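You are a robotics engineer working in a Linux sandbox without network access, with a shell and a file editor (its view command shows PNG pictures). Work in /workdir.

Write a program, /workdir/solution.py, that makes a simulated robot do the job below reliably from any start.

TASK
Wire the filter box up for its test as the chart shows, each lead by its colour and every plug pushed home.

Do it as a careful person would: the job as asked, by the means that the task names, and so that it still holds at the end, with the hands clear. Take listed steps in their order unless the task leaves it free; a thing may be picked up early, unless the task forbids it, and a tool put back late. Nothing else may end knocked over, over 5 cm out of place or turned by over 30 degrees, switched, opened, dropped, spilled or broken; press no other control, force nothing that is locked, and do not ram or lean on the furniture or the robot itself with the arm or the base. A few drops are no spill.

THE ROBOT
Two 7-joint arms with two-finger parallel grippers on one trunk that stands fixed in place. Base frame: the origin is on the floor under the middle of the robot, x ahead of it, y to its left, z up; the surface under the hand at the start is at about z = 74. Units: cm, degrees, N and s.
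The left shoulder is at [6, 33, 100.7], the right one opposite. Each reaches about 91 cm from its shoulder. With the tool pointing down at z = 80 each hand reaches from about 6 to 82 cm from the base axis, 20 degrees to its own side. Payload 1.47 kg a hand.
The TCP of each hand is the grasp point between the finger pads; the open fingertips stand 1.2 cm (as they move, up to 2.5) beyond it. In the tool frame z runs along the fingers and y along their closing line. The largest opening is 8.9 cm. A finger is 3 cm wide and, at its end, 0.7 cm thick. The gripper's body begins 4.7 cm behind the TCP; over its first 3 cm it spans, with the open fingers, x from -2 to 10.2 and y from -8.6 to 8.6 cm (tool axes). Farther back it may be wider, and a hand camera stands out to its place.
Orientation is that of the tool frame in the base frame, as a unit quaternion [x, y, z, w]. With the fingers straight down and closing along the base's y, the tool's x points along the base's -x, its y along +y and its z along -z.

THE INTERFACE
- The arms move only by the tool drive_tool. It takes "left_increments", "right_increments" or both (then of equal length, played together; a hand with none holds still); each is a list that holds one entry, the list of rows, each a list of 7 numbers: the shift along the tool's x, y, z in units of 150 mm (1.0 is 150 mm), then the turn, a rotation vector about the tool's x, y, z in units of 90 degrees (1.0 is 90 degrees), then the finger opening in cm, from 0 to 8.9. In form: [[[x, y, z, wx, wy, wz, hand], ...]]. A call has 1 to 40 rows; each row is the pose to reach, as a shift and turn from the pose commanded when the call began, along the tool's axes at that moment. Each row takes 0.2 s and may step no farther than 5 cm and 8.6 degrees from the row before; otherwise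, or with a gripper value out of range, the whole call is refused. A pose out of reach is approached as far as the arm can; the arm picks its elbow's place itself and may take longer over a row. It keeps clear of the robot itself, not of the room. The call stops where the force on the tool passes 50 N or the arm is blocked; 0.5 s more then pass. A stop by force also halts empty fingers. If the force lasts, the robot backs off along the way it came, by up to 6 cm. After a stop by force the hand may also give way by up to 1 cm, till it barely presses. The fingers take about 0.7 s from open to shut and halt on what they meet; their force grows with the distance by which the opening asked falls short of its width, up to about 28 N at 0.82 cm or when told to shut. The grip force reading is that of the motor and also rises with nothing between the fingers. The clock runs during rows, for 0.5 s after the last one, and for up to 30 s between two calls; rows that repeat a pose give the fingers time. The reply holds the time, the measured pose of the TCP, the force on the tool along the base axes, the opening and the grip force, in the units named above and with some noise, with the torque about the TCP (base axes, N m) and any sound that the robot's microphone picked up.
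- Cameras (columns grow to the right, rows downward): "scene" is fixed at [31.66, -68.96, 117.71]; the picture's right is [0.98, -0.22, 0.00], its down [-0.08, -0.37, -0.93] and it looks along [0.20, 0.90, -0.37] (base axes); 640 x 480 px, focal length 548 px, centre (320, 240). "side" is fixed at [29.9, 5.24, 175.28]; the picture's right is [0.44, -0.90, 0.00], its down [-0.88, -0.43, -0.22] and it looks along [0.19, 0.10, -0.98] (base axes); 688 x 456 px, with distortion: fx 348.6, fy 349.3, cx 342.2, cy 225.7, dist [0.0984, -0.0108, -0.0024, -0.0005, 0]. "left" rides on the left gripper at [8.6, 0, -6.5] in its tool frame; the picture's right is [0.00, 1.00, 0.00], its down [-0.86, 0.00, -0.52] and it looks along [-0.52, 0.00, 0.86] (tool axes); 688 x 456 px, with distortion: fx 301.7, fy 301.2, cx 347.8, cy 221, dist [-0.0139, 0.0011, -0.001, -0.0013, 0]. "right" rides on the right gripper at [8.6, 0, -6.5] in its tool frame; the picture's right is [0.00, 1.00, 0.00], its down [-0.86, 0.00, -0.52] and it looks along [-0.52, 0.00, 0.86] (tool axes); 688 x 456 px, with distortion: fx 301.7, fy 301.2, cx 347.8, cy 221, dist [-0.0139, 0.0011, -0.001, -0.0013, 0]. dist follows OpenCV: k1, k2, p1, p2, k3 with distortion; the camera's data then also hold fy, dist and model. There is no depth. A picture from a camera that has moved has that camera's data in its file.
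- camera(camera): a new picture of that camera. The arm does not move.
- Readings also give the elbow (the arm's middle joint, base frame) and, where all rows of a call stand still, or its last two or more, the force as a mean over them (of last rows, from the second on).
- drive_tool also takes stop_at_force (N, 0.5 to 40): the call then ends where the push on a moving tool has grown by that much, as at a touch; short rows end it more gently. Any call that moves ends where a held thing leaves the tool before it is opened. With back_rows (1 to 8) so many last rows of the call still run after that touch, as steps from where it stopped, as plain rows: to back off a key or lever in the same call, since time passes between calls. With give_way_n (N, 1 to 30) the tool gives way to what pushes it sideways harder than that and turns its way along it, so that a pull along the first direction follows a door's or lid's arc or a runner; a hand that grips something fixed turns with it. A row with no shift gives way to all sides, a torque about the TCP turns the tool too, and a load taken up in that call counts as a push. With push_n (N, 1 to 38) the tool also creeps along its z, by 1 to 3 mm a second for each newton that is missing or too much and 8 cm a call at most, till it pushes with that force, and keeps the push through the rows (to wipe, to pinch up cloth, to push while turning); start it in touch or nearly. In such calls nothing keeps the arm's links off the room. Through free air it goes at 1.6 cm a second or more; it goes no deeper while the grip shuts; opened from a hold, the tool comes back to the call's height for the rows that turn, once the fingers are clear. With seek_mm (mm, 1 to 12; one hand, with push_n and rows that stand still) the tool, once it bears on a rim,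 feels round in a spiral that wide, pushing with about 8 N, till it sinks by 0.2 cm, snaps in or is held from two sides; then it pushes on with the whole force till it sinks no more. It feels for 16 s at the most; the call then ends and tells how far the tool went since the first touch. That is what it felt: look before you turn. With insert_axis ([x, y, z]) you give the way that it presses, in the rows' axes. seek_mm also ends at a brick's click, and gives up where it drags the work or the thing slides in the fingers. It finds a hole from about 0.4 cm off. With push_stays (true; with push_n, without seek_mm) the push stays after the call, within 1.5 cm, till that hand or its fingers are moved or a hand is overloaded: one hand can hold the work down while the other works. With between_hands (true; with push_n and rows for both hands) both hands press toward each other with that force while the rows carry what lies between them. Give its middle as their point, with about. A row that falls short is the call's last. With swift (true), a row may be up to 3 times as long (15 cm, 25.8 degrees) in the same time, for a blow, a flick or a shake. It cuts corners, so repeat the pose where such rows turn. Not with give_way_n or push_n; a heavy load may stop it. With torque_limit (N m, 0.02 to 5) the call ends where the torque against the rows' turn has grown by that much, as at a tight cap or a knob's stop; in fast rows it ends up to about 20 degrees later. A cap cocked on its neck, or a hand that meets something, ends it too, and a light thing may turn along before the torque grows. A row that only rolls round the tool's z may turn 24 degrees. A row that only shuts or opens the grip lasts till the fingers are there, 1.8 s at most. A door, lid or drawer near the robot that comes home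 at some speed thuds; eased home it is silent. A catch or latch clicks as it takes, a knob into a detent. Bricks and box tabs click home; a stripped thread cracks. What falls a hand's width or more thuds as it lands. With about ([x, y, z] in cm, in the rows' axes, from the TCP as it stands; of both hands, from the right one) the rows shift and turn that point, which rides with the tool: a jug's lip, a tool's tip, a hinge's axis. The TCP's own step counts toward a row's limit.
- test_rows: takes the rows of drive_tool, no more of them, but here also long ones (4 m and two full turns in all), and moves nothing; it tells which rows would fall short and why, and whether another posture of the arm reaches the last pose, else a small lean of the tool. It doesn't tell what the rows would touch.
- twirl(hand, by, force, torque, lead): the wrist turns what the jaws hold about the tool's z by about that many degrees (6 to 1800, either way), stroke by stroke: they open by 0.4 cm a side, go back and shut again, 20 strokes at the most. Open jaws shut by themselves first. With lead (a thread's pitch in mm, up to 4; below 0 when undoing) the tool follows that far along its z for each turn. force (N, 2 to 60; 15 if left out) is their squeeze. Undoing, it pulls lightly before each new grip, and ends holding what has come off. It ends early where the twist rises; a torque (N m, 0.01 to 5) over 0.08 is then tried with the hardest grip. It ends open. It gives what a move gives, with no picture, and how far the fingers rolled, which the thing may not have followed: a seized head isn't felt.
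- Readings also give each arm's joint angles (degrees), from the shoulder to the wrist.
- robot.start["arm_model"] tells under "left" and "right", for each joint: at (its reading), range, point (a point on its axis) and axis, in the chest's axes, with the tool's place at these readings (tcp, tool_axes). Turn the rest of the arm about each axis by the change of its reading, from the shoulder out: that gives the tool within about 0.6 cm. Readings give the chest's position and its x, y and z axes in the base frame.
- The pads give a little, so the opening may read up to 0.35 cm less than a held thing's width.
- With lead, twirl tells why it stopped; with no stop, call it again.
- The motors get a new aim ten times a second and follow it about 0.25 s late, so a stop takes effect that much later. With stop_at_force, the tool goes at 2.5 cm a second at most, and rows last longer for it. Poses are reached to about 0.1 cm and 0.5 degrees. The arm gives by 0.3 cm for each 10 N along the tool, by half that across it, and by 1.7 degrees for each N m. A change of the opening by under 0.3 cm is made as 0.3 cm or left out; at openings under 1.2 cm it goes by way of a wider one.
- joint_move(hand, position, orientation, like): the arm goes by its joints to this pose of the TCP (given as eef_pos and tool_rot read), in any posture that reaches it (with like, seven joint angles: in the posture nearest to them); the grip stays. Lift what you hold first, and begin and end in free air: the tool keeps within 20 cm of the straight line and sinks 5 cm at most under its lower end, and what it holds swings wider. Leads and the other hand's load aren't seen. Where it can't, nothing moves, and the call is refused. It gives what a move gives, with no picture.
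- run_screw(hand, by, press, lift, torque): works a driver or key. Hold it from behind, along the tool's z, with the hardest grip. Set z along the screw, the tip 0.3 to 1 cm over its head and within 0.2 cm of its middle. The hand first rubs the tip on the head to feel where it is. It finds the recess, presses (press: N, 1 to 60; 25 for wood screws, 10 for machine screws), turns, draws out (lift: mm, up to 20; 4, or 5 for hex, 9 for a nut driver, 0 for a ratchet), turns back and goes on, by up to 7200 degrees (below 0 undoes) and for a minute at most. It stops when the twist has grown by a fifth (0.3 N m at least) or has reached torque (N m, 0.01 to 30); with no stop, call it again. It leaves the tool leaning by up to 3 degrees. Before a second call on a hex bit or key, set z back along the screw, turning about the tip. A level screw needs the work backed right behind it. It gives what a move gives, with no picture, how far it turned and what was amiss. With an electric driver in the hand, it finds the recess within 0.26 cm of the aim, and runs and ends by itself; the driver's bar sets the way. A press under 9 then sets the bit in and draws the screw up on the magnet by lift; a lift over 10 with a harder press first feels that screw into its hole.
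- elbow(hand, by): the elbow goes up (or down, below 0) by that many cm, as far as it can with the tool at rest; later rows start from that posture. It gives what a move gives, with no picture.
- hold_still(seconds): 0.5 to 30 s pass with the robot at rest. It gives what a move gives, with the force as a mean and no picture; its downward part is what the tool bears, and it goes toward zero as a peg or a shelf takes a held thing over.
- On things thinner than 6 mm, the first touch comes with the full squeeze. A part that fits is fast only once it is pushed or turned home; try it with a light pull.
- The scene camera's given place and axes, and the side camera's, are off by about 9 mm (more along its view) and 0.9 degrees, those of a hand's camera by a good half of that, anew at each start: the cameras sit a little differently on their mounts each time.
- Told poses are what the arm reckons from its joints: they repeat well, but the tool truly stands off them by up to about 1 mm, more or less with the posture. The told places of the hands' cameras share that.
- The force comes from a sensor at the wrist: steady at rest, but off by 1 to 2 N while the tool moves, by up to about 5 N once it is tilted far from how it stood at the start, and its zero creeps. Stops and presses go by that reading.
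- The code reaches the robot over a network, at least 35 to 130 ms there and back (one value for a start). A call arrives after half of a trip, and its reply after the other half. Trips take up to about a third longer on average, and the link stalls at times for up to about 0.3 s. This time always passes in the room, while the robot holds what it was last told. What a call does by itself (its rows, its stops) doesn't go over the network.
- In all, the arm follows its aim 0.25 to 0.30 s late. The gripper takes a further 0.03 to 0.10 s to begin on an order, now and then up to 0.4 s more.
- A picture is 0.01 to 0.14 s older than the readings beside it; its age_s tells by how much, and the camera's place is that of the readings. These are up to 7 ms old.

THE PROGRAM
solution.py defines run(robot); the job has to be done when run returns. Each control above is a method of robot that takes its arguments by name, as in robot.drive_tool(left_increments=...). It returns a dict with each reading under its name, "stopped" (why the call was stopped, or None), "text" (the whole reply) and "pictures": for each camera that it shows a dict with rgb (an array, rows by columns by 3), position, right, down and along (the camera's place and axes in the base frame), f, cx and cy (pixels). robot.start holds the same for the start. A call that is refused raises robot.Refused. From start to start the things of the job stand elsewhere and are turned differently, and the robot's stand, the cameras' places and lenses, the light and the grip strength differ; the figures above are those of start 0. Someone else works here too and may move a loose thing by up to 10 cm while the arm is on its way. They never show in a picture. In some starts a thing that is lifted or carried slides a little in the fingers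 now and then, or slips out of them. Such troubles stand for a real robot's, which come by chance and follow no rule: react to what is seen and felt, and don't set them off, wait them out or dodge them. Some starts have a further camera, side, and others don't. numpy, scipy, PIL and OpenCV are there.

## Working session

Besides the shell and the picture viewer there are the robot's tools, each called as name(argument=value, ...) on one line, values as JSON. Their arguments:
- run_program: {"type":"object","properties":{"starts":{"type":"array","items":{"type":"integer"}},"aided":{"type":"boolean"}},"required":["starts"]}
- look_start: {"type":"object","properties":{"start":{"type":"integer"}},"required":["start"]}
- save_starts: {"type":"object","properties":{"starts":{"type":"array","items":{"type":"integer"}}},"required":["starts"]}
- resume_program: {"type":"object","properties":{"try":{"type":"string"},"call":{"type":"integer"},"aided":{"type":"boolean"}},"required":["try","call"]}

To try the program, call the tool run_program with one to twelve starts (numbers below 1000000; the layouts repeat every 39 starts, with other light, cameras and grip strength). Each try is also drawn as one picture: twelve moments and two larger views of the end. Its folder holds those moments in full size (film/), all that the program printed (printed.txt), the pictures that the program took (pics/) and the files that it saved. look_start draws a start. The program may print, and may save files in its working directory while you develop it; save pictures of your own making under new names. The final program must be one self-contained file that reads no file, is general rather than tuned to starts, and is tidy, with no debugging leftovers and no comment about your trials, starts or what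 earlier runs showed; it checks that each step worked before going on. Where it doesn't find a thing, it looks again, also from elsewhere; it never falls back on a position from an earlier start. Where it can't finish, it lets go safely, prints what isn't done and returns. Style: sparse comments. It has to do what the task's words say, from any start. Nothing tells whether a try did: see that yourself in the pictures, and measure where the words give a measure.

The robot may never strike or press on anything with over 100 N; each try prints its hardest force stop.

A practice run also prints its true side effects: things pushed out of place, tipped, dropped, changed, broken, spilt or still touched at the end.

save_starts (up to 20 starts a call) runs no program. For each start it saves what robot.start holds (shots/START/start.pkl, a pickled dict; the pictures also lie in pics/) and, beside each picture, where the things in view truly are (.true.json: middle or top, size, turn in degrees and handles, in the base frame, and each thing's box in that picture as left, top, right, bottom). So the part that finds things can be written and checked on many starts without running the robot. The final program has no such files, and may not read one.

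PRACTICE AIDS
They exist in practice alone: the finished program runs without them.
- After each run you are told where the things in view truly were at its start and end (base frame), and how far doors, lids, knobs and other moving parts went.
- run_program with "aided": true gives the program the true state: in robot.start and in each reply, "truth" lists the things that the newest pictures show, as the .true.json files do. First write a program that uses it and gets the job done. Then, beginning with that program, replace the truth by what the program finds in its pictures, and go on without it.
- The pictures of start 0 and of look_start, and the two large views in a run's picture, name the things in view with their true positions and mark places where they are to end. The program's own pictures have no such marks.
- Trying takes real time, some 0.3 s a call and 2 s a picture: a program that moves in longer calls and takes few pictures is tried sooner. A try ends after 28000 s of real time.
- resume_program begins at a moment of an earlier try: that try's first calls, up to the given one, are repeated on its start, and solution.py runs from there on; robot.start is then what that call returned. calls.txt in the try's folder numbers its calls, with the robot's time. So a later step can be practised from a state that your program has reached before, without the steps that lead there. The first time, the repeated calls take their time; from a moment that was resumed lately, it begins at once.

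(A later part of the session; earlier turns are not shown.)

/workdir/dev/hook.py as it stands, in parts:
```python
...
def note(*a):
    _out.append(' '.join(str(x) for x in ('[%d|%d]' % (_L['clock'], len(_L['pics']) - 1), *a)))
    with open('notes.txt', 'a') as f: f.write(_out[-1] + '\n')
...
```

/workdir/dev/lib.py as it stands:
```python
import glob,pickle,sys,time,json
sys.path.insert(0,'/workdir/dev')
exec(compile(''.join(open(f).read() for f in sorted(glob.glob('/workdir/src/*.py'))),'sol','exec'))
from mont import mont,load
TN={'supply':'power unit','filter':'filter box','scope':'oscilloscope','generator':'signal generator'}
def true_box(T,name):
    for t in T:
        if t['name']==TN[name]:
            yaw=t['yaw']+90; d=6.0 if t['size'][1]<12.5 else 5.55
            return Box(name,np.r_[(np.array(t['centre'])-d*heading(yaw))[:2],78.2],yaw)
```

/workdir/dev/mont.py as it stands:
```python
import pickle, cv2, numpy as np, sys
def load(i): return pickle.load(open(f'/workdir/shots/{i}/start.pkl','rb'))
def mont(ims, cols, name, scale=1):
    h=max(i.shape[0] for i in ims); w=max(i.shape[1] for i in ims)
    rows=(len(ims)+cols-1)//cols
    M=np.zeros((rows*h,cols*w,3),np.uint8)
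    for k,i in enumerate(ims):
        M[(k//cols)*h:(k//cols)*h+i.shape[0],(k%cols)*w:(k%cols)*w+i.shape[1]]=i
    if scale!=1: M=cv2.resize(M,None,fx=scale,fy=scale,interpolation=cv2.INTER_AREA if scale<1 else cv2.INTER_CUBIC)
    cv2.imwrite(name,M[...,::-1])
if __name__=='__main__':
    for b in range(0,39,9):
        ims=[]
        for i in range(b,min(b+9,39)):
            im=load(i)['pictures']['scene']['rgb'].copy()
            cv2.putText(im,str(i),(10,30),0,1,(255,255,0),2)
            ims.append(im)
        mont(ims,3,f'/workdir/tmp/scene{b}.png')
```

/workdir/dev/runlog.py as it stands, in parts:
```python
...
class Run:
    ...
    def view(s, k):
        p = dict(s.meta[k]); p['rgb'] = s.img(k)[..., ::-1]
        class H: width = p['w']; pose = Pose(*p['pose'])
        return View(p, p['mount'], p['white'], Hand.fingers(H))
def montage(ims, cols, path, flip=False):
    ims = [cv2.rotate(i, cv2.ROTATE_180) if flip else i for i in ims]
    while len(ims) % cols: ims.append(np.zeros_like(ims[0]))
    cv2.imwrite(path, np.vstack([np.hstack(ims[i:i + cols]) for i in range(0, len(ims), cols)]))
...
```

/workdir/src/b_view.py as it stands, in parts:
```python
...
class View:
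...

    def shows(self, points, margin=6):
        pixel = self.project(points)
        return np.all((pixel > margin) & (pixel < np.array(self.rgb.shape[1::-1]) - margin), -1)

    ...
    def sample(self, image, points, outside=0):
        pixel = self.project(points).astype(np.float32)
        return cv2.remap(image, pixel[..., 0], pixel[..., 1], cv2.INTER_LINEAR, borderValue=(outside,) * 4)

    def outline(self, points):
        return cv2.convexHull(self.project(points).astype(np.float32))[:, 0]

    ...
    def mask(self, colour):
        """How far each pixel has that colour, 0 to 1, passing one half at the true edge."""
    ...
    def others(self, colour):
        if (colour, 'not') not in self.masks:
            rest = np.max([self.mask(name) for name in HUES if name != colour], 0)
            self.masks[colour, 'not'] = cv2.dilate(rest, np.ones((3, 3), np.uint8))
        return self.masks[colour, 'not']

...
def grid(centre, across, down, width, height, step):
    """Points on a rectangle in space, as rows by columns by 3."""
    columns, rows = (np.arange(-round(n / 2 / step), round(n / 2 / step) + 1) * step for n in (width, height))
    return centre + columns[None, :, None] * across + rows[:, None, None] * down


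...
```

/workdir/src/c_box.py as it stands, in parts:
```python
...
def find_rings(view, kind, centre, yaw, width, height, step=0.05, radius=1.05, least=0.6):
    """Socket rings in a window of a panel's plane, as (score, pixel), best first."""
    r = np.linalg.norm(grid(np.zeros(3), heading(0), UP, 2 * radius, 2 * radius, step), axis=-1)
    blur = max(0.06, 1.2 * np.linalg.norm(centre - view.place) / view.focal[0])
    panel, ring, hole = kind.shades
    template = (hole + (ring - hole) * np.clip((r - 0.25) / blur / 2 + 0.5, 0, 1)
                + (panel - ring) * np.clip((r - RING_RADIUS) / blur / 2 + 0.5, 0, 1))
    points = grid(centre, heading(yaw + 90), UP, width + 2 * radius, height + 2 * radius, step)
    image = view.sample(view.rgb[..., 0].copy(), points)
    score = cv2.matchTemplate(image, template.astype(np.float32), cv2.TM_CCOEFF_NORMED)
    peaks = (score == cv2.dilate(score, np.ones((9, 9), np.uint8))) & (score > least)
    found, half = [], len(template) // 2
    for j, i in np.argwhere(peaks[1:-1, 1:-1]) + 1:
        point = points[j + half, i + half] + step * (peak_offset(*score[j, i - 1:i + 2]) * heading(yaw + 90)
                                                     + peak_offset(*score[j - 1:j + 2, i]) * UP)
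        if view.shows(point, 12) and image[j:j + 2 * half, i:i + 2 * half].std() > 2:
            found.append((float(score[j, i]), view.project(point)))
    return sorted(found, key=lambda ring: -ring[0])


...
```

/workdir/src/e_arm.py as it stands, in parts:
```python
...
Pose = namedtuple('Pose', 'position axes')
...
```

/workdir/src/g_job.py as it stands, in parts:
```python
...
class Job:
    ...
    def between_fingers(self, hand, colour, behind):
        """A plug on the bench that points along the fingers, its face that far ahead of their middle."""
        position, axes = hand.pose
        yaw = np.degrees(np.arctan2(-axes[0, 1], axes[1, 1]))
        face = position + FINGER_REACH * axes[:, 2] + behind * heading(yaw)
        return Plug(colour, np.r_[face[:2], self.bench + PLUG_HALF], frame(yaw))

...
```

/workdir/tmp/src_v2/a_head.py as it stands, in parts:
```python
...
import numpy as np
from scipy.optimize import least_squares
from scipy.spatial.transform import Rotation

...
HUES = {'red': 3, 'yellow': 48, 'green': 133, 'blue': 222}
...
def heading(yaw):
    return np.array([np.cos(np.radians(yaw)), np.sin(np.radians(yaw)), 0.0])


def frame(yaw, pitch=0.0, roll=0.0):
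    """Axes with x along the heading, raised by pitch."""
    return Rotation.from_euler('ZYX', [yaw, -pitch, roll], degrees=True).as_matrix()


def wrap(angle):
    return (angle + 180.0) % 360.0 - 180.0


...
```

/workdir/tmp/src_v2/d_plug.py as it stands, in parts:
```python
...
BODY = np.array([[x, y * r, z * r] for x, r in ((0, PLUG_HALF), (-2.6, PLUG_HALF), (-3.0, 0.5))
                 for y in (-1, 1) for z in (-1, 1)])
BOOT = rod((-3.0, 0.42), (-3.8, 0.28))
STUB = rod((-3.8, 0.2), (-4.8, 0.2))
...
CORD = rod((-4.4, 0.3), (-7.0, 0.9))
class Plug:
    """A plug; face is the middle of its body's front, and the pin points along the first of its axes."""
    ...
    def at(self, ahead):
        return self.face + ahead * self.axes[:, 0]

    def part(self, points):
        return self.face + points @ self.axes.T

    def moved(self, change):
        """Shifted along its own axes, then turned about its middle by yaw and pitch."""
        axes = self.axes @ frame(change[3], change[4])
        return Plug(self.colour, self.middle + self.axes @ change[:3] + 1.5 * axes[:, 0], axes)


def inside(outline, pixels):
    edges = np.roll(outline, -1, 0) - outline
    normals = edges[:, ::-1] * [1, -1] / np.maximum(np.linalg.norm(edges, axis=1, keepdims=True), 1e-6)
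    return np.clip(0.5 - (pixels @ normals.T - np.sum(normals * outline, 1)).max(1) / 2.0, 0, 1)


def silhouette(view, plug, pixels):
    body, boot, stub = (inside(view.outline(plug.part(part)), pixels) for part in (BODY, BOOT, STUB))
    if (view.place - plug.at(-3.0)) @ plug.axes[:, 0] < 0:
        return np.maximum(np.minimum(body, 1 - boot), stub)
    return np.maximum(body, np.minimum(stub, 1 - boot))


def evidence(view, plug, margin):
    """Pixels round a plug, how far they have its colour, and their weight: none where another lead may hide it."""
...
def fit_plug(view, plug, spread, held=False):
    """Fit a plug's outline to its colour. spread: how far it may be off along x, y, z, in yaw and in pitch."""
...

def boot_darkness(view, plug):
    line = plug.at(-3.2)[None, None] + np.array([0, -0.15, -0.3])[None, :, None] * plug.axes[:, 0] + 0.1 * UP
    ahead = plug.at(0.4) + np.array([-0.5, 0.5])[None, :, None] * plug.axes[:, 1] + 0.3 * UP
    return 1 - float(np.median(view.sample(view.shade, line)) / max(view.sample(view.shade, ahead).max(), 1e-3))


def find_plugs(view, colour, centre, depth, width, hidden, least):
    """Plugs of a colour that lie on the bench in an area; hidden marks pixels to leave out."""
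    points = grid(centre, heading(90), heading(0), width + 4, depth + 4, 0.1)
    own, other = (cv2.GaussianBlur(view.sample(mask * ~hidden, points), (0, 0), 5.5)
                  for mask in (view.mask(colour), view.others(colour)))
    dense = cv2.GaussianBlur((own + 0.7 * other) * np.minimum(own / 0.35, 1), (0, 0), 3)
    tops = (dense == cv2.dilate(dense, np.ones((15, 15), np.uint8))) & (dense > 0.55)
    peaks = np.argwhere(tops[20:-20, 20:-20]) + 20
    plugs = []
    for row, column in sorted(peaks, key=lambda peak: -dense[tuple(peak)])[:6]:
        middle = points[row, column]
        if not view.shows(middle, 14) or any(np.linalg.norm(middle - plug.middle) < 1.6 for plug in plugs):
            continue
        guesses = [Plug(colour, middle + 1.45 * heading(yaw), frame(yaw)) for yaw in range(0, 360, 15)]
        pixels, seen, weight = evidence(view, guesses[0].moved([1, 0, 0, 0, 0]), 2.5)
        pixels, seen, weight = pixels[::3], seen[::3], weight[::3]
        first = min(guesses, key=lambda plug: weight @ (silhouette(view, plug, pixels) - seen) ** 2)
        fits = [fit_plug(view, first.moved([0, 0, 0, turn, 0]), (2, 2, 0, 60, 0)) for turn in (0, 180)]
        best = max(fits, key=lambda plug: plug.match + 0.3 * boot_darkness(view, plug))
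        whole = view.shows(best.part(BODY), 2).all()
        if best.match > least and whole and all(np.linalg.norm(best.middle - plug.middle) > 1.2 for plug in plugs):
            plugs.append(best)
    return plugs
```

View /workdir/tmp/m.png

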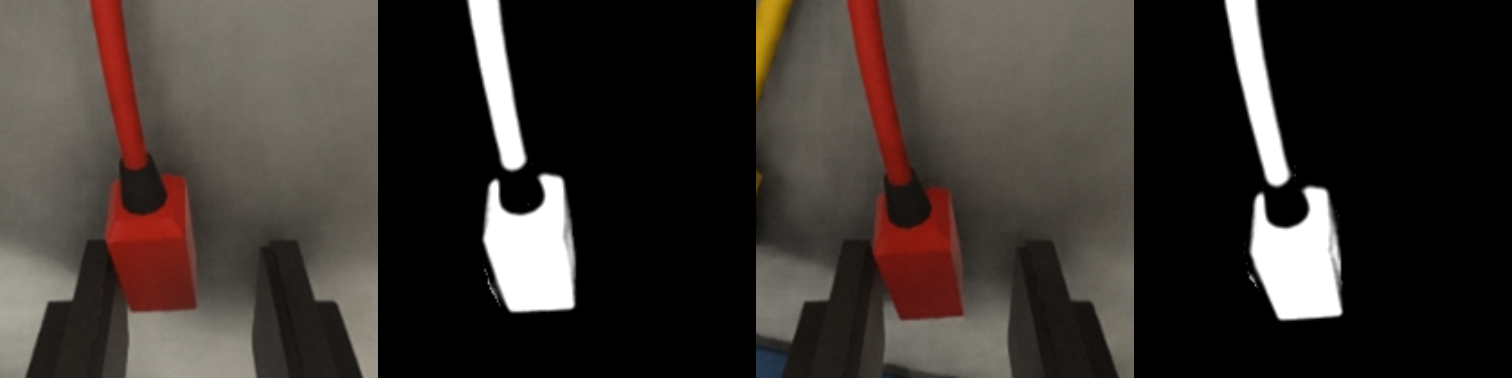

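run_program(starts=[2], aided=true)

```text
start 2: the program ran to its end; ended at 50 s after 37 calls; force stops 2, the hardest at 62 N; side effects: none; picture: runs/016_start2/film.png
truly, at the start (base frame, cm): red lead middle [34.4, 35.1, 74.3]; red plug middle [43.1, 44.3, 74.7], turned -60.0 degrees; red plug middle [46.6, 38.0, 74.7], turned -60.0 degrees; yellow lead middle [26.6, 23.7, 74.3]; yellow plug middle [39.0, 25.2, 74.7], turned -95.0 degrees; yellow plug middle [38.8, 20.5, 74.7], turned -96.0 degrees; green lead middle [31.7, -2.5, 74.4]; green plug middle [42.6, 4.5, 74.7], turned -73.0 degrees; green plug middle [44.6, -2.3, 74.7], turned -75.0 degrees; blue lead middle [33.4, -10.0, 74.4]; blue plug middle [45.8, -9.0, 74.7], turned -100.0 degrees; blue plug middle [45.4, -15.4, 74.7], turned -101.0 degrees; oscilloscope middle [57.6, 6.0, 80.7], turned -90.0 degrees; signal generator middle [57.5, -12.5, 78.7], turned -90.0 degrees; power unit middle [58.0, 36.5, 78.2], turned -90.0 degrees; filter box middle [58.0, 24.0, 77.7], turned -90.0 degrees
truly, at the end (base frame, cm): red lead middle [34.4, 35.1, 74.3]; red plug middle [43.1, 44.3, 74.7], turned -60.0 degrees; red plug middle [46.6, 38.0, 74.7], turned -60.0 degrees; yellow lead middle [26.6, 23.7, 74.3]; yellow plug middle [39.0, 25.2, 74.7], turned -95.0 degrees; yellow plug middle [38.8, 20.5, 74.7], turned -96.0 degrees; green lead middle [31.7, -2.5, 74.4]; green plug middle [42.6, 4.5, 74.7], turned -73.0 degrees; green plug middle [44.6, -2.3, 74.7], turned -75.0 degrees; blue lead middle [33.4, -10.0, 74.4]; blue plug middle [45.8, -9.0, 74.7], turned -100.0 degrees; blue plug middle [45.4, -15.4, 74.7], turned -101.0 degrees; filter box middle [58.0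, 24.0, 77.7], turned -90.0 degrees; oscilloscope middle [57.6, 6.0, 80.7], turned -90.0 degrees; power unit middle [58.0, 36.5, 78.2], turned -90.0 degrees; signal generator middle [57.5, -12.5, 78.7], turned -90.0 degrees
```

```bash
cd /workdir/dev; cut -c1-200 ../runs/016_start2/notes.txt | tail -34; cat > r2.py <<'E'
from runlog import *
import lib
r = Run('015_start11'); v = r.view(55); pose = Pose(*r.meta[55]['pose'])
class J: bench = 74.045
class H: pass
H.pose = pose
g = Job.between_fingers(J, H, 'red', 0.0)
_ls = lib.least_squares
def ls(*a, **k):
    o = _ls(*a, **k); print(o.status, o.nfev, o.x, o.cost, o.grad); return o
lib.least_squares = ls
p = fit_plug(v, g, (1.0, 0.5, 0, 15, 0), held=True); print(p.face, p.yaw, p.match, g.face, g.yaw)
E
python r2.py
```

```text
[1|0] travel left [45.  8. 92.] as is 3.2 best 0.5 [  50.59   -9.06  -14.2   131.44  -15.38   46.16 -134.07]
[11|0] 10 [  46.   -5.   -9.  134.  -18.   42. -121.] [  9.  32. 130.] pred -121.0 [  9.  32. 130.]
[12|0] 20 [  45.   -4.   -8.  132.  -19.   44. -111.] [  9.  31. 130.] pred -110.0 [  9.  31. 130.]
[13|0] 30 [  45.   -3.   -7.  131.  -19.   46. -102.] [  9.  31. 130.] pred -100.0 [ 10.  30. 130.]
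[14|0] 40 [ 45.  -2.  -6. 130. -19.  49. -93.] [  9.  31. 130.] pred -90.0 [ 10.  30. 130.]
[15|0]   > l stopped in row 2 (right hand): the force on the tool passed its limit at 55 N (the readings are from after the stop) (hand on the other arm); the commanded pose is now th
[15|0] 50 [ 44.  -2.  -6. 130. -19.  49. -87.] [  9.  31. 130.] pred -81.0 [ 11.  29. 130.]
[16|0] 60 [ 44.   1.  -5. 125. -16.  57. -77.] [ 10.  29. 130.] pred -72.0 [ 11.  28. 130.]
[17|0]   > l stopped in row 3 (left hand): the force on the tool passed its limit at 62 N (the readings are from after the stop) (hand on the other arm); the commanded pose is now the
[17|0] 70 [ 43.   1.  -5. 126. -14.  56. -75.] [ 11.  29. 130.] pred -63.0 [ 12.  28. 129.]
[19|0] 80 [ 43.   3.  -4. 122. -13.  62. -60.] [ 11.  29. 130.] pred -55.0 [ 13.  27. 129.]
[20|0] 60 [ 42.   4.  -3. 121. -19.  59. -70.] [ 11.  28. 130.] pred -72.0 [ 11.  29. 130.]
[21|0] 40 [ 42.   4.  -3. 122. -21.  57. -82.] [ 11.  28. 130.] pred -90.0 [ 10.  30. 130.]
[23|0] 20 [  40.   -3.   -3.  130.  -16.   46. -111.] [  9.  31. 130.] pred -111.0 [  9.  31. 130.]
[24|0] 0 [  40.   -5.   -5.  135.  -15.   39. -134.] [  8.  32. 130.] pred -134.0 [  8.  32. 130.]
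[25|0] -20 [  41.   -7.   -8.  138.   -8.   35. -160.] [  8.  32. 130.] pred -161.0 [  8.  32. 130.]
[27|0] -40 [  93.  -14.  -61.  137.  -18.   36. -175.] [ 11.  38. 130.] pred -175.0 [ 11.  38. 130.]
[28|0] -60 [ 116.  -42.  -79.  133.  -47.   51. -175.] [ 19.  48. 123.] pred -175.0 [ 19.  48. 123.]
[28|0] travel left [42. 20. 92.] as is 1.5 best 0.1 [  70.7   -36.48  -43.26  145.29  -39.5    55.52 -128.29]
[33|0] 10 [  67.  -29.  -42.  149.  -39.   48. -118.] [  5.  44. 128.] pred -118.0 [  5.  44. 128.]
[34|0] 20 [  65.  -26.  -39.  147.  -38.   49. -108.] [  5.  43. 129.] pred -108.0 [  5.  43. 129.]
[35|0] 30 [  64.  -24.  -37.  146.  -35.   51. -100.] [  5.  42. 129.] pred -99.0 [  5.  42. 129.]
[36|0] 40 [ 63. -21. -35. 144. -34.  53. -90.] [  6.  40. 130.] pred -90.0 [  6.  40. 130.]
[37|0] 50 [ 62. -19. -34. 142. -31.  55. -82.] [  6.  39. 130.] pred -82.0 [  6.  39. 130.]
[38|0] 60 [ 61. -16. -32. 140. -28.  58. -74.] [  7.  38. 130.] pred -74.0 [  7.  38. 130.]
[39|0] 70 [ 60. -14. -32. 138. -26.  60. -66.] [  7.  37. 130.] pred -66.0 [  7.  37. 130.]
[40|0] 80 [ 59. -12. -31. 136. -23.  62. -58.] [  8.  36. 130.] pred -58.0 [  8.  36. 130.]
[42|0] 60 [ 63. -17. -34. 140. -29.  58. -74.] [  7.  38. 130.] pred -74.0 [  7.  38. 130.]
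[43|0] 40 [ 63. -21. -36. 144. -33.  53. -90.] [  6.  40. 130.] pred -90.0 [  6.  40. 130.]
[44|0] 20 [  66.  -26.  -40.  147.  -38.   49. -108.] [  5.  43. 129.] pred -109.0 [  5.  43. 129.]
[45|0] 0 [  68.  -32.  -45.  150.  -40.   46. -128.] [  5.  46. 128.] pred -128.0 [  5.  46. 128.]
[47|0] -20 [  73.  -37.  -52.  150.  -42.   46. -148.] [  6.  48. 126.] pred -149.0 [  5.  48. 126.]
[48|0] -40 [  79.  -44.  -59.  149.  -44.   49. -169.] [  7.  52. 124.] pred -170.0 [  7.  51. 124.]
[49|0] -60 [  98.  -76.  -68.  144.  -65.   76. -176.] [ 15.  60. 110.] pred -172.0 [ 17.  60. 104.]
2 3 [-0.00029595 -0.00063973  0.00177345] 376.4613071713057 [ 11.38062316  61.12743778 -92.04377899]
2 2 [-0.00061593 -0.00134944  0.00351583] 381.56052498535973 [ 11.71179056  64.91969822 -87.64265887]
[51.75683188  9.85229109 74.745     ] 26.223988801786053 0.38831997045730743 [51.75800875  9.85129565 74.745     ] 26.118513971229756
```

```bash
cd /workdir/dev; sed -n 9,16p ../runs/015_start11/calls.txt | cut -c1-60; sed -n 9,14p ../runs/015_start12/calls.txt| cut -c1-60; cat >> r2.py <<'E'
pixels, seen, weight = evidence(v, g, 0.5); weight = (inside(v.outline(g.part(CORD)), pixels) < 0.5)
for ax in (0, 1, 3):
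    print([round(float(np.sum((weight * (silhouette(v, g.moved(np.eye(5)[ax] * d * (30 if ax == 3 else 1)), pixels) - seen)) ** 2))) for d in (-0.4, -0.2, -0.1, -0.04, -0.02, 0, 0.02, 0.04, 0.1, 0.2, 0.4)])
print(v.outline(g.part(BODY)), len(pixels), seen.sum())
E
python r2.py | tail -16
```

```text
9 9.2 s drive_tool
10 10.8 s drive_tool
11 10.9 s camera
12 12.1 s drive_tool
13 14.5 s joint_move
14 16.2 s drive_tool
15 18.1 s joint_move
16 19.5 s drive_tool
9 9.8 s drive_tool
10 9.9 s camera
11 13.9 s drive_tool
12 15.2 s elbow
13 16.4 s drive_tool
14 18.4 s joint_move
2 3 [-0.00029595 -0.00063973  0.00177345] 376.4613071713057 [ 11.38062316  61.12743778 -92.04377899]
2 2 [-0.00061593 -0.00134944  0.00351583] 381.56052498535973 [ 11.71179056  64.91969822 -87.64265887]
[51.75683188  9.85229109 74.745     ] 26.223988801786053 0.38831997045730743 [51.75800875  9.85129565 74.745     ] 26.118513971229756
[2518, 2448, 2431, 2437, 2440, 2445, 2452, 2458, 2478, 2518, 2605]
[1374, 1941, 2198, 2350, 2397, 2445, 2487, 2530, 2654, 2895, 3589]
[2204, 2337, 2400, 2426, 2435, 2445, 2451, 2458, 2485, 2538, 2711]
[[379.92743 256.4022 ]
 [374.5272  297.682  ]
 [337.693   297.47916]
 [335.80878 256.16217]
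 [337.17175 223.99136]
 [342.66586 220.23653]
 [372.51337 220.3984 ]
 [377.26056 224.209  ]] 8378 2696.48
```

```bash
cd /workdir/dev; cat >> r2.py <<'E'
def ls(f, x0, j, **k):
    J = j(x0); r = f(x0); print('J', np.linalg.norm(J, axis=0), J.T @ r, np.linalg.lstsq(J, -r, rcond=None)[0]); k['verbose'] = 2
    return _ls(f, x0, j, **k)
lib.least_squares = ls
p = fit_plug(v, g, (1.0, 0.5, 0, 15, 0), held=True)
E
python r2.py | tail -16 | cut -c1-150
```

```text
 [337.17175 223.99136]
 [342.66586 220.23653]
 [372.51337 220.3984 ]
 [377.26056 224.209  ]] 8378 2696.48
J [ 65.7982521  164.78304812 120.59992157] [ 10.84487749  58.0797722  -95.12641269] [-0.00315634  0.00043382  0.00693691]
   Iteration     Total nfev        Cost      Cost reduction    Step norm     Optimality   
       0              1         3.7661e+02                                    9.51e+01    
       1              3         3.7646e+02      1.53e-01       1.91e-03       9.20e+01    
`ftol` termination condition is satisfied.
Function evaluations 3, initial cost 3.7661e+02, final cost 3.7646e+02, first-order optimality 9.20e+01.
J [ 65.3546567  163.22372228 120.27443181] [ 11.2385544   60.36434799 -90.89470187] [-0.00321486  0.00016945  0.00648928]
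   Iteration     Total nfev        Cost      Cost reduction    Step norm     Optimality   
       0              1         3.8176e+02                                    9.09e+01    
       1              2         3.8156e+02      1.99e-01       1.91e-03       8.76e+01    
`ftol` termination condition is satisfied.
Function evaluations 2, initial cost 3.8176e+02, final cost 3.8156e+02, first-order optimality 8.76e+01.
```

```bash
cd /workdir; python - <<'E'
s = open('src/d_plug.py').read()
a = s.index('def inside('); b = s.index('def boot_darkness')
s = s[:a] + '''def inside(outline, pixels, edge=2.0):
    """How far each pixel is inside a convex outline, 0 to 1 across an edge that many pixels wide."""
    edges = np.roll(outline, -1, 0) - outline
    normals = edges[:, ::-1] * [1, -1] / np.maximum(np.linalg.norm(edges, axis=1, keepdims=True), 1e-6)
    return np.clip(0.5 - (pixels @ normals.T - np.sum(normals * outline, 1)).max(1) / edge, 0, 1)


def silhouette(view, plug, pixels, edge=2.0):
    body, boot, stub = (inside(view.outline(plug.part(part)), pixels, edge) for part in (BODY, BOOT, STUB))
    if (view.place - plug.at(-3.0)) @ plug.axes[:, 0] < 0:
        return np.maximum(np.minimum(body, 1 - boot), stub)
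    return np.maximum(body, np.minimum(stub, 1 - boot))


def evidence(view, plug, margin, spacing):
    """Pixels round a plug, how far they have its colour, and their weight: none where another lead may hide it."""
    outline = view.outline(plug.part(np.r_[BODY, BOOT]))
    scale = view.scale(plug.middle)
    low = np.maximum(outline.min(0) - margin * scale, 0).astype(int)
    high = np.minimum(outline.max(0) + margin * scale, view.rgb.shape[1::-1]).astype(int)
    stride = int(spacing * scale) + 1
    rows, columns = (a.ravel() for a in np.mgrid[low[1]:high[1]:stride, low[0]:high[0]:stride])
    weight = np.clip(1 - 2 * view.others(plug.colour)[rows, columns], 0, 1)
    return np.c_[columns, rows].astype(float), view.mask(plug.colour)[rows, columns], weight


def fit_plug(view, plug, spread, held=False):
    """Fit a plug's outline to its colour. spread: how far it may be off along x, y, z, in yaw and in pitch."""
    spread = np.array(spread, float)
    probes = np.diag([0.004, 0.004, 0.004, 0.12, 0.12])[spread > 0]
    change = np.zeros(5)
    for softness, spacing in ((0.5, 0.12), (0.15, 0.06), (0.0, 0.035)):
        near = plug.moved(change)
        edge = max(2.0, softness * view.scale(near.middle))
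        pixels, seen, weight = evidence(view, near, 0.5 + softness, spacing)
        if seen.sum() < 12:
            return Plug(plug.colour, plug.face, plug.axes)
        weight = np.maximum(weight, held) * (inside(view.outline(near.part(CORD)), pixels) < 0.5)
        noise = 0.25 * np.sqrt(np.sqrt(seen.sum()))

        def errors(trial):
            misses = weight * (silhouette(view, plug.moved(trial), pixels, edge) - seen)
            return np.r_[misses / noise, trial[spread > 0] / spread[spread > 0]]

        for _ in range(6):
            base = errors(change)
            steps = np.linalg.lstsq(np.array([errors(change + probe) - base for probe in probes]).T, -base, rcond=None)[0]
            change = min((change + stretch * steps @ probes for stretch in (0.5, 1.2, 3)),
                         key=lambda trial: np.sum(errors(trial) ** 2))
            if np.abs(steps).max() < 1 + 8 * softness:
                break
    plug = plug.moved(change)
    model = silhouette(view, plug, pixels)
    near = inside(view.outline(plug.part((BODY + [1.5, 0, 0]) * [1.25, 1.5, 1.5] - [1.5, 0, 0])), pixels)
    plug.match = float(weight @ np.minimum(model, seen) / max(weight @ np.maximum(model, seen * near), 0.6 * model.sum(), 1))
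    return plug


''' + s[b:]
s = s.replace('''guesses[0].moved([1, 0, 0, 0, 0]), 2.5)
        pixels, seen, weight = pixels[::3], seen[::3], weight[::3]
''', '''guesses[0].moved([1, 0, 0, 0, 0]), 2.5, 0.12)
''')
open('src/d_plug.py', 'w').write(s)
s = open('src/b_view.py').read()
s = s.replace('''    def shows(self''', '''    def scale(self, point):
        return self.focal[0] / np.linalg.norm(point - self.place)

    def shows(self''')
open('src/b_view.py', 'w').write(s)
s = open('src/c_box.py').read()
s = s.replace("1.2 * np.linalg.norm(centre - view.place) / view.focal[0])", "1.2 / view.scale(centre))")
open('src/c_box.py', 'w').write(s)
E
cd dev; cat > b1.py <<'E'
from runlog import *
import re
def tplugs(T, col):
    out = []
    for t in T or []:
        if t['name'] == col + ' plug' and 'yaw' in t:
            ax = frame(t['yaw'] + 90); p = Plug(col, np.array(t['centre']) + (1.4 if col == 'red' else 1.2) * ax[:, 0], ax); p.tilt = t.get('tilt'); out.append(p)
    return out
if __name__ == '__main__':
  rng = np.random.default_rng(0); res = {}
  for run in ('015_start11', '015_start12', '015_start14', '015_start2'):
    r = Run(run); col = None
    for l in open(r.d + '/notes.txt'):
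        m = re.match(r'\[\d+\|(\d+)\] (\S+)', l)
        if not m: continue
        k, tag = int(m[1]), m[2]
        if tag == '==': col = re.search(r'\) (\w+)', l)[1]
        if tag not in ('hover', 'held', 'regrip'): continue
        v = r.view(k); tip = r.meta[k]['pose'][0]
        t = min(tplugs(r.meta[k]['truth'], col), key=lambda p: np.linalg.norm((p.middle - tip)[:2]))
        spread, pert = {'hover': ((2, 2, 0, 60, 0), (.3, .3, 0, 8, 0)), 'held': ((0, .3, .4, 0, 6), (0, .15, .35, 0, 4)), 'regrip': ((1, .5, 0, 15, 0), (.6, .4, 0, 12, 0))}[tag]
        g = t.moved(rng.normal(size=5) * pert); t0 = time.time()
        p = fit_plug(v, g, spread, held=tag != 'hover')
        res.setdefault(tag, []).append([*((p.face - t.face) @ t.axes), wrap(p.yaw - t.yaw), p.match, time.time() - t0])
  for k, a in res.items():
    a = np.array(a); print(k, len(a), 'mean', a.mean(0).round(2), 'sd', a.std(0).round(2), 'max', np.abs(a).max(0).round(2), 'minm', a[:, 4].min().round(2))
E
python b1.py
```

```text
hover 41 mean [0.06 0.   0.   0.15 0.92 0.09] sd [0.08 0.06 0.   0.38 0.02 0.01] max [0.2  0.13 0.   0.97 0.95 0.13] minm 0.86
held 31 mean [-0.   -0.01  0.03  0.    0.84  0.09] sd [0.03 0.04 0.06 0.   0.04 0.01] max [0.08 0.09 0.14 0.   0.91 0.11] minm 0.69
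regrip 8 mean [ 0.21 -0.01  0.   -0.32  0.9   0.1 ] sd [0.07 0.04 0.   1.15 0.04 0.01] max [0.35 0.07 0.   2.46 0.93 0.13] minm 0.82
```

```bash
cd /workdir; cat > src/dz_lead.py <<'E'
# ---------------------------------------------------------------- crossed leads

def trace_lead(views, first, second, bench):
    """The course of a lead that lies flat, from one plug to the other, and how well it shows at each point."""
    centre = np.r_[(first.at(-9)[:2] + second.at(-9)[:2]) / 2, bench + 0.3]
    points = grid(centre, heading(90), heading(0), 40, 40, 0.2)
    own, other, nearest = np.zeros(points.shape[:2]), np.zeros(points.shape[:2]), np.zeros(points.shape[:2])
    for view in views:
        scale = view.scale(points) * (view.sample(view.blind.astype(np.uint8), points, 1) == 0)
        own = np.where(scale > nearest, view.sample(view.mask(first.colour), points), own)
        other = np.where(scale > nearest, view.sample(view.others(first.colour), points), other)
        nearest = np.maximum(nearest, scale)
    toll = (1 + 40 * (1 - cv2.GaussianBlur(own, (0, 0), 0.7)) ** 2 * (1 - 0.7 * other)).ravel()
    cell = np.arange(own.size).reshape(own.shape)
    a, b = (np.concatenate([part.ravel() for part in parts]) for parts in (
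        (cell[:-1], cell[:, :-1], cell[:-1, :-1], cell[:-1, 1:]), (cell[1:], cell[:, 1:], cell[1:, 1:], cell[1:, :-1])))
    points = points.reshape(-1, 3)[:, :2]
    graph = csr_matrix((np.linalg.norm(points[a] - points[b], axis=1) * (toll[a] + toll[b]), (a, b)), (own.size,) * 2)
    start, end = (np.linalg.norm(points - plug.at(-4.2)[:2], axis=1).argmin() for plug in (first, second))
    way, path = dijkstra(graph, directed=False, indices=end, return_predecessors=True)[1], [start]
    while path[-1] != end:
        path.append(way[path[-1]])
    ends = [np.array([plug.at(-back)[:2] for back in np.arange(0, 4.2, 0.2)]) for plug in (first, second)]
    course = np.r_[ends[0], points[path], ends[1][::-1]]
    shows = np.r_[np.full(len(ends[0]), 0.5), own.ravel()[path], np.full(len(ends[1]), 0.5)]
    return gaussian_filter1d(course, 2, axis=0, mode='nearest'), shows


def crossings(a, b):
    """Index pairs of the segments where two courses cross."""
    def straddles(line, points):
        along, off = np.diff(line, axis=0)[:, None], points[None] - line[:-1, None]
        return np.diff(along[..., 0] * off[..., 1] > along[..., 1] * off[..., 0], axis=1)

    return np.argwhere(straddles(a, b) & straddles(b, a).T)


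def crossed_ends(views, loose, bench):
    """For each two leads that cross: the plugs nearest to a crossing, the upper first, and whether the leads are linked."""
    leads = [(plugs, *trace_lead(views, *plugs, bench)) for plugs in loose.values() if len(plugs) == 2]
    found = []
    for pair in itertools.combinations(leads, 2):
        marks = []
        for places in crossings(pair[0][1], pair[1][1]):
            sides = [(shows[max(k - 4, 0):k + 6].min(), min(k, len(shows) - k), plugs[int(2 * k > len(shows))])
                     for k, (plugs, _, shows) in zip(places, pair)]
            lower, upper = sorted(sides, key=lambda side: side[0])
            marks.append((upper[1] + lower[1], upper[2], lower[2]))
            note('cross', pair[0][1][places[0]].round(1), upper[2].colour, '%.2f %d' % upper[:2], lower[2].colour, '%.2f %d' % lower[:2])  #D
        if marks:
            _, upper, lower = min(marks, key=lambda mark: mark[0])
            found.append((upper, lower, any(mark[1].colour != upper.colour for mark in marks)))
    return found


E
python - <<'E'
def sub(f, a, b):
    s = open('src/' + f).read(); assert s.count(a) == 1, (f, a, s.count(a)); open('src/' + f, 'w').write(s.replace(a, b))
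sub('a_head.py', 'from scipy.optimize import least_squares\n', 'from scipy.ndimage import gaussian_filter1d\nfrom scipy.optimize import least_squares\nfrom scipy.sparse import csr_matrix\nfrom scipy.sparse.csgraph import dijkstra\n')
sub('b_view.py', '''    def scale(self, point):
        return self.focal[0] / np.linalg.norm(point - self.place)''', '''    def scale(self, points):
        return self.focal[0] / np.linalg.norm(points - self.place, axis=-1)''')
E
cd dev; cat > t4.py <<'E'
from runlog import *
import lib, re
from b1 import tplugs
lib.note = lambda *a: print('   ', *a)
ims = []
for run in sys.argv[1:]:
    r = Run(run); ks = []
    for l in open(r.d + '/notes.txt'):
        m = re.match(r'\[\d+\|(\d+)\] (\S+)', l)
        if m and m[2] in ('loose', 'rear'): ks.append(int(m[1]))
        if m and m[2] == '==': break
    views = [r.view(k) for k in ks]
    loose = {}
    for c in HUES:
        ps = []
        for k in ks:
            for p in tplugs(r.meta[k]['truth'], c):
                if all(np.linalg.norm(p.face - q.face) > 0.5 for q in ps): ps.append(p)
        loose[c] = sorted(ps, key=lambda p: -p.face[1])
    print(run, ks); t = time.time()
    print('  ', [(u.colour, loose[u.colour].index(u), l.colour, loose[l.colour].index(l), x) for u, l, x in crossed_ends(views, loose, 74.0)], round(time.time() - t, 1))
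    c = np.mean([p.at(-9) for ps in loose.values() for p in ps], 0); c[2] = 74.3
    pts = grid(c, heading(-90), heading(180), 78, 36, 0.1); out = np.zeros(pts.shape, np.float32); best = np.zeros(pts.shape[:2])
    for v in views:
        s = v.scale(pts) * (v.sample(v.blind.astype(np.uint8), pts, 1) == 0); out[s > best] = v.sample(v.rgb, pts)[s > best]; best = np.maximum(best, s)
    out = np.ascontiguousarray(out.astype(np.uint8)[..., ::-1])
    for col, ps in loose.items():
        if len(ps) == 2:
            for q in trace_lead(views, *ps, 74.0)[0][::6]: cv2.circle(out, (int(390 - (q[1] - c[1]) * 10), int(180 - (q[0] - c[0]) * 10)), 1, (255, 255, 255), -1)
    cv2.putText(out, run, (5, 22), 0, 0.6, (255, 0, 255), 2); ims.append(out)
montage(ims, 2, '/workdir/tmp/m.png')
E
python t4.py 015_start2 015_start9 015_start11 015_start12 015_start15 014_start5 014_start7 015_start8
```

```text
015_start2 [14, 15]
   [] 0.2
015_start9 [14, 15]
   [] 0.2
015_start11 [13, 14]
   [] 0.2
015_start12 [13, 14]
   [] 0.2
015_start15 [14, 15]
    cross [28.2  7.5] yellow 1.00 100 red 0.00 90
    cross [36.8  5.3] red 0.91 63 yellow 0.00 57
   [('red', 1, 'yellow', 0, True)] 0.2
014_start5 [14, 15]
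    cross [ 44.2 -10.3] green 0.00 21 yellow 0.00 62
    cross [ 44.8 -10.5] green 0.43 16 yellow 0.00 59
    cross [ 47.6 -11.3] green 0.00 40 yellow 0.00 45
   [('green', 0, 'yellow', 1, False)] 0.2
014_start7 [14, 15]
   [] 0.2
015_start8 [14, 15]
   [] 0.2
```

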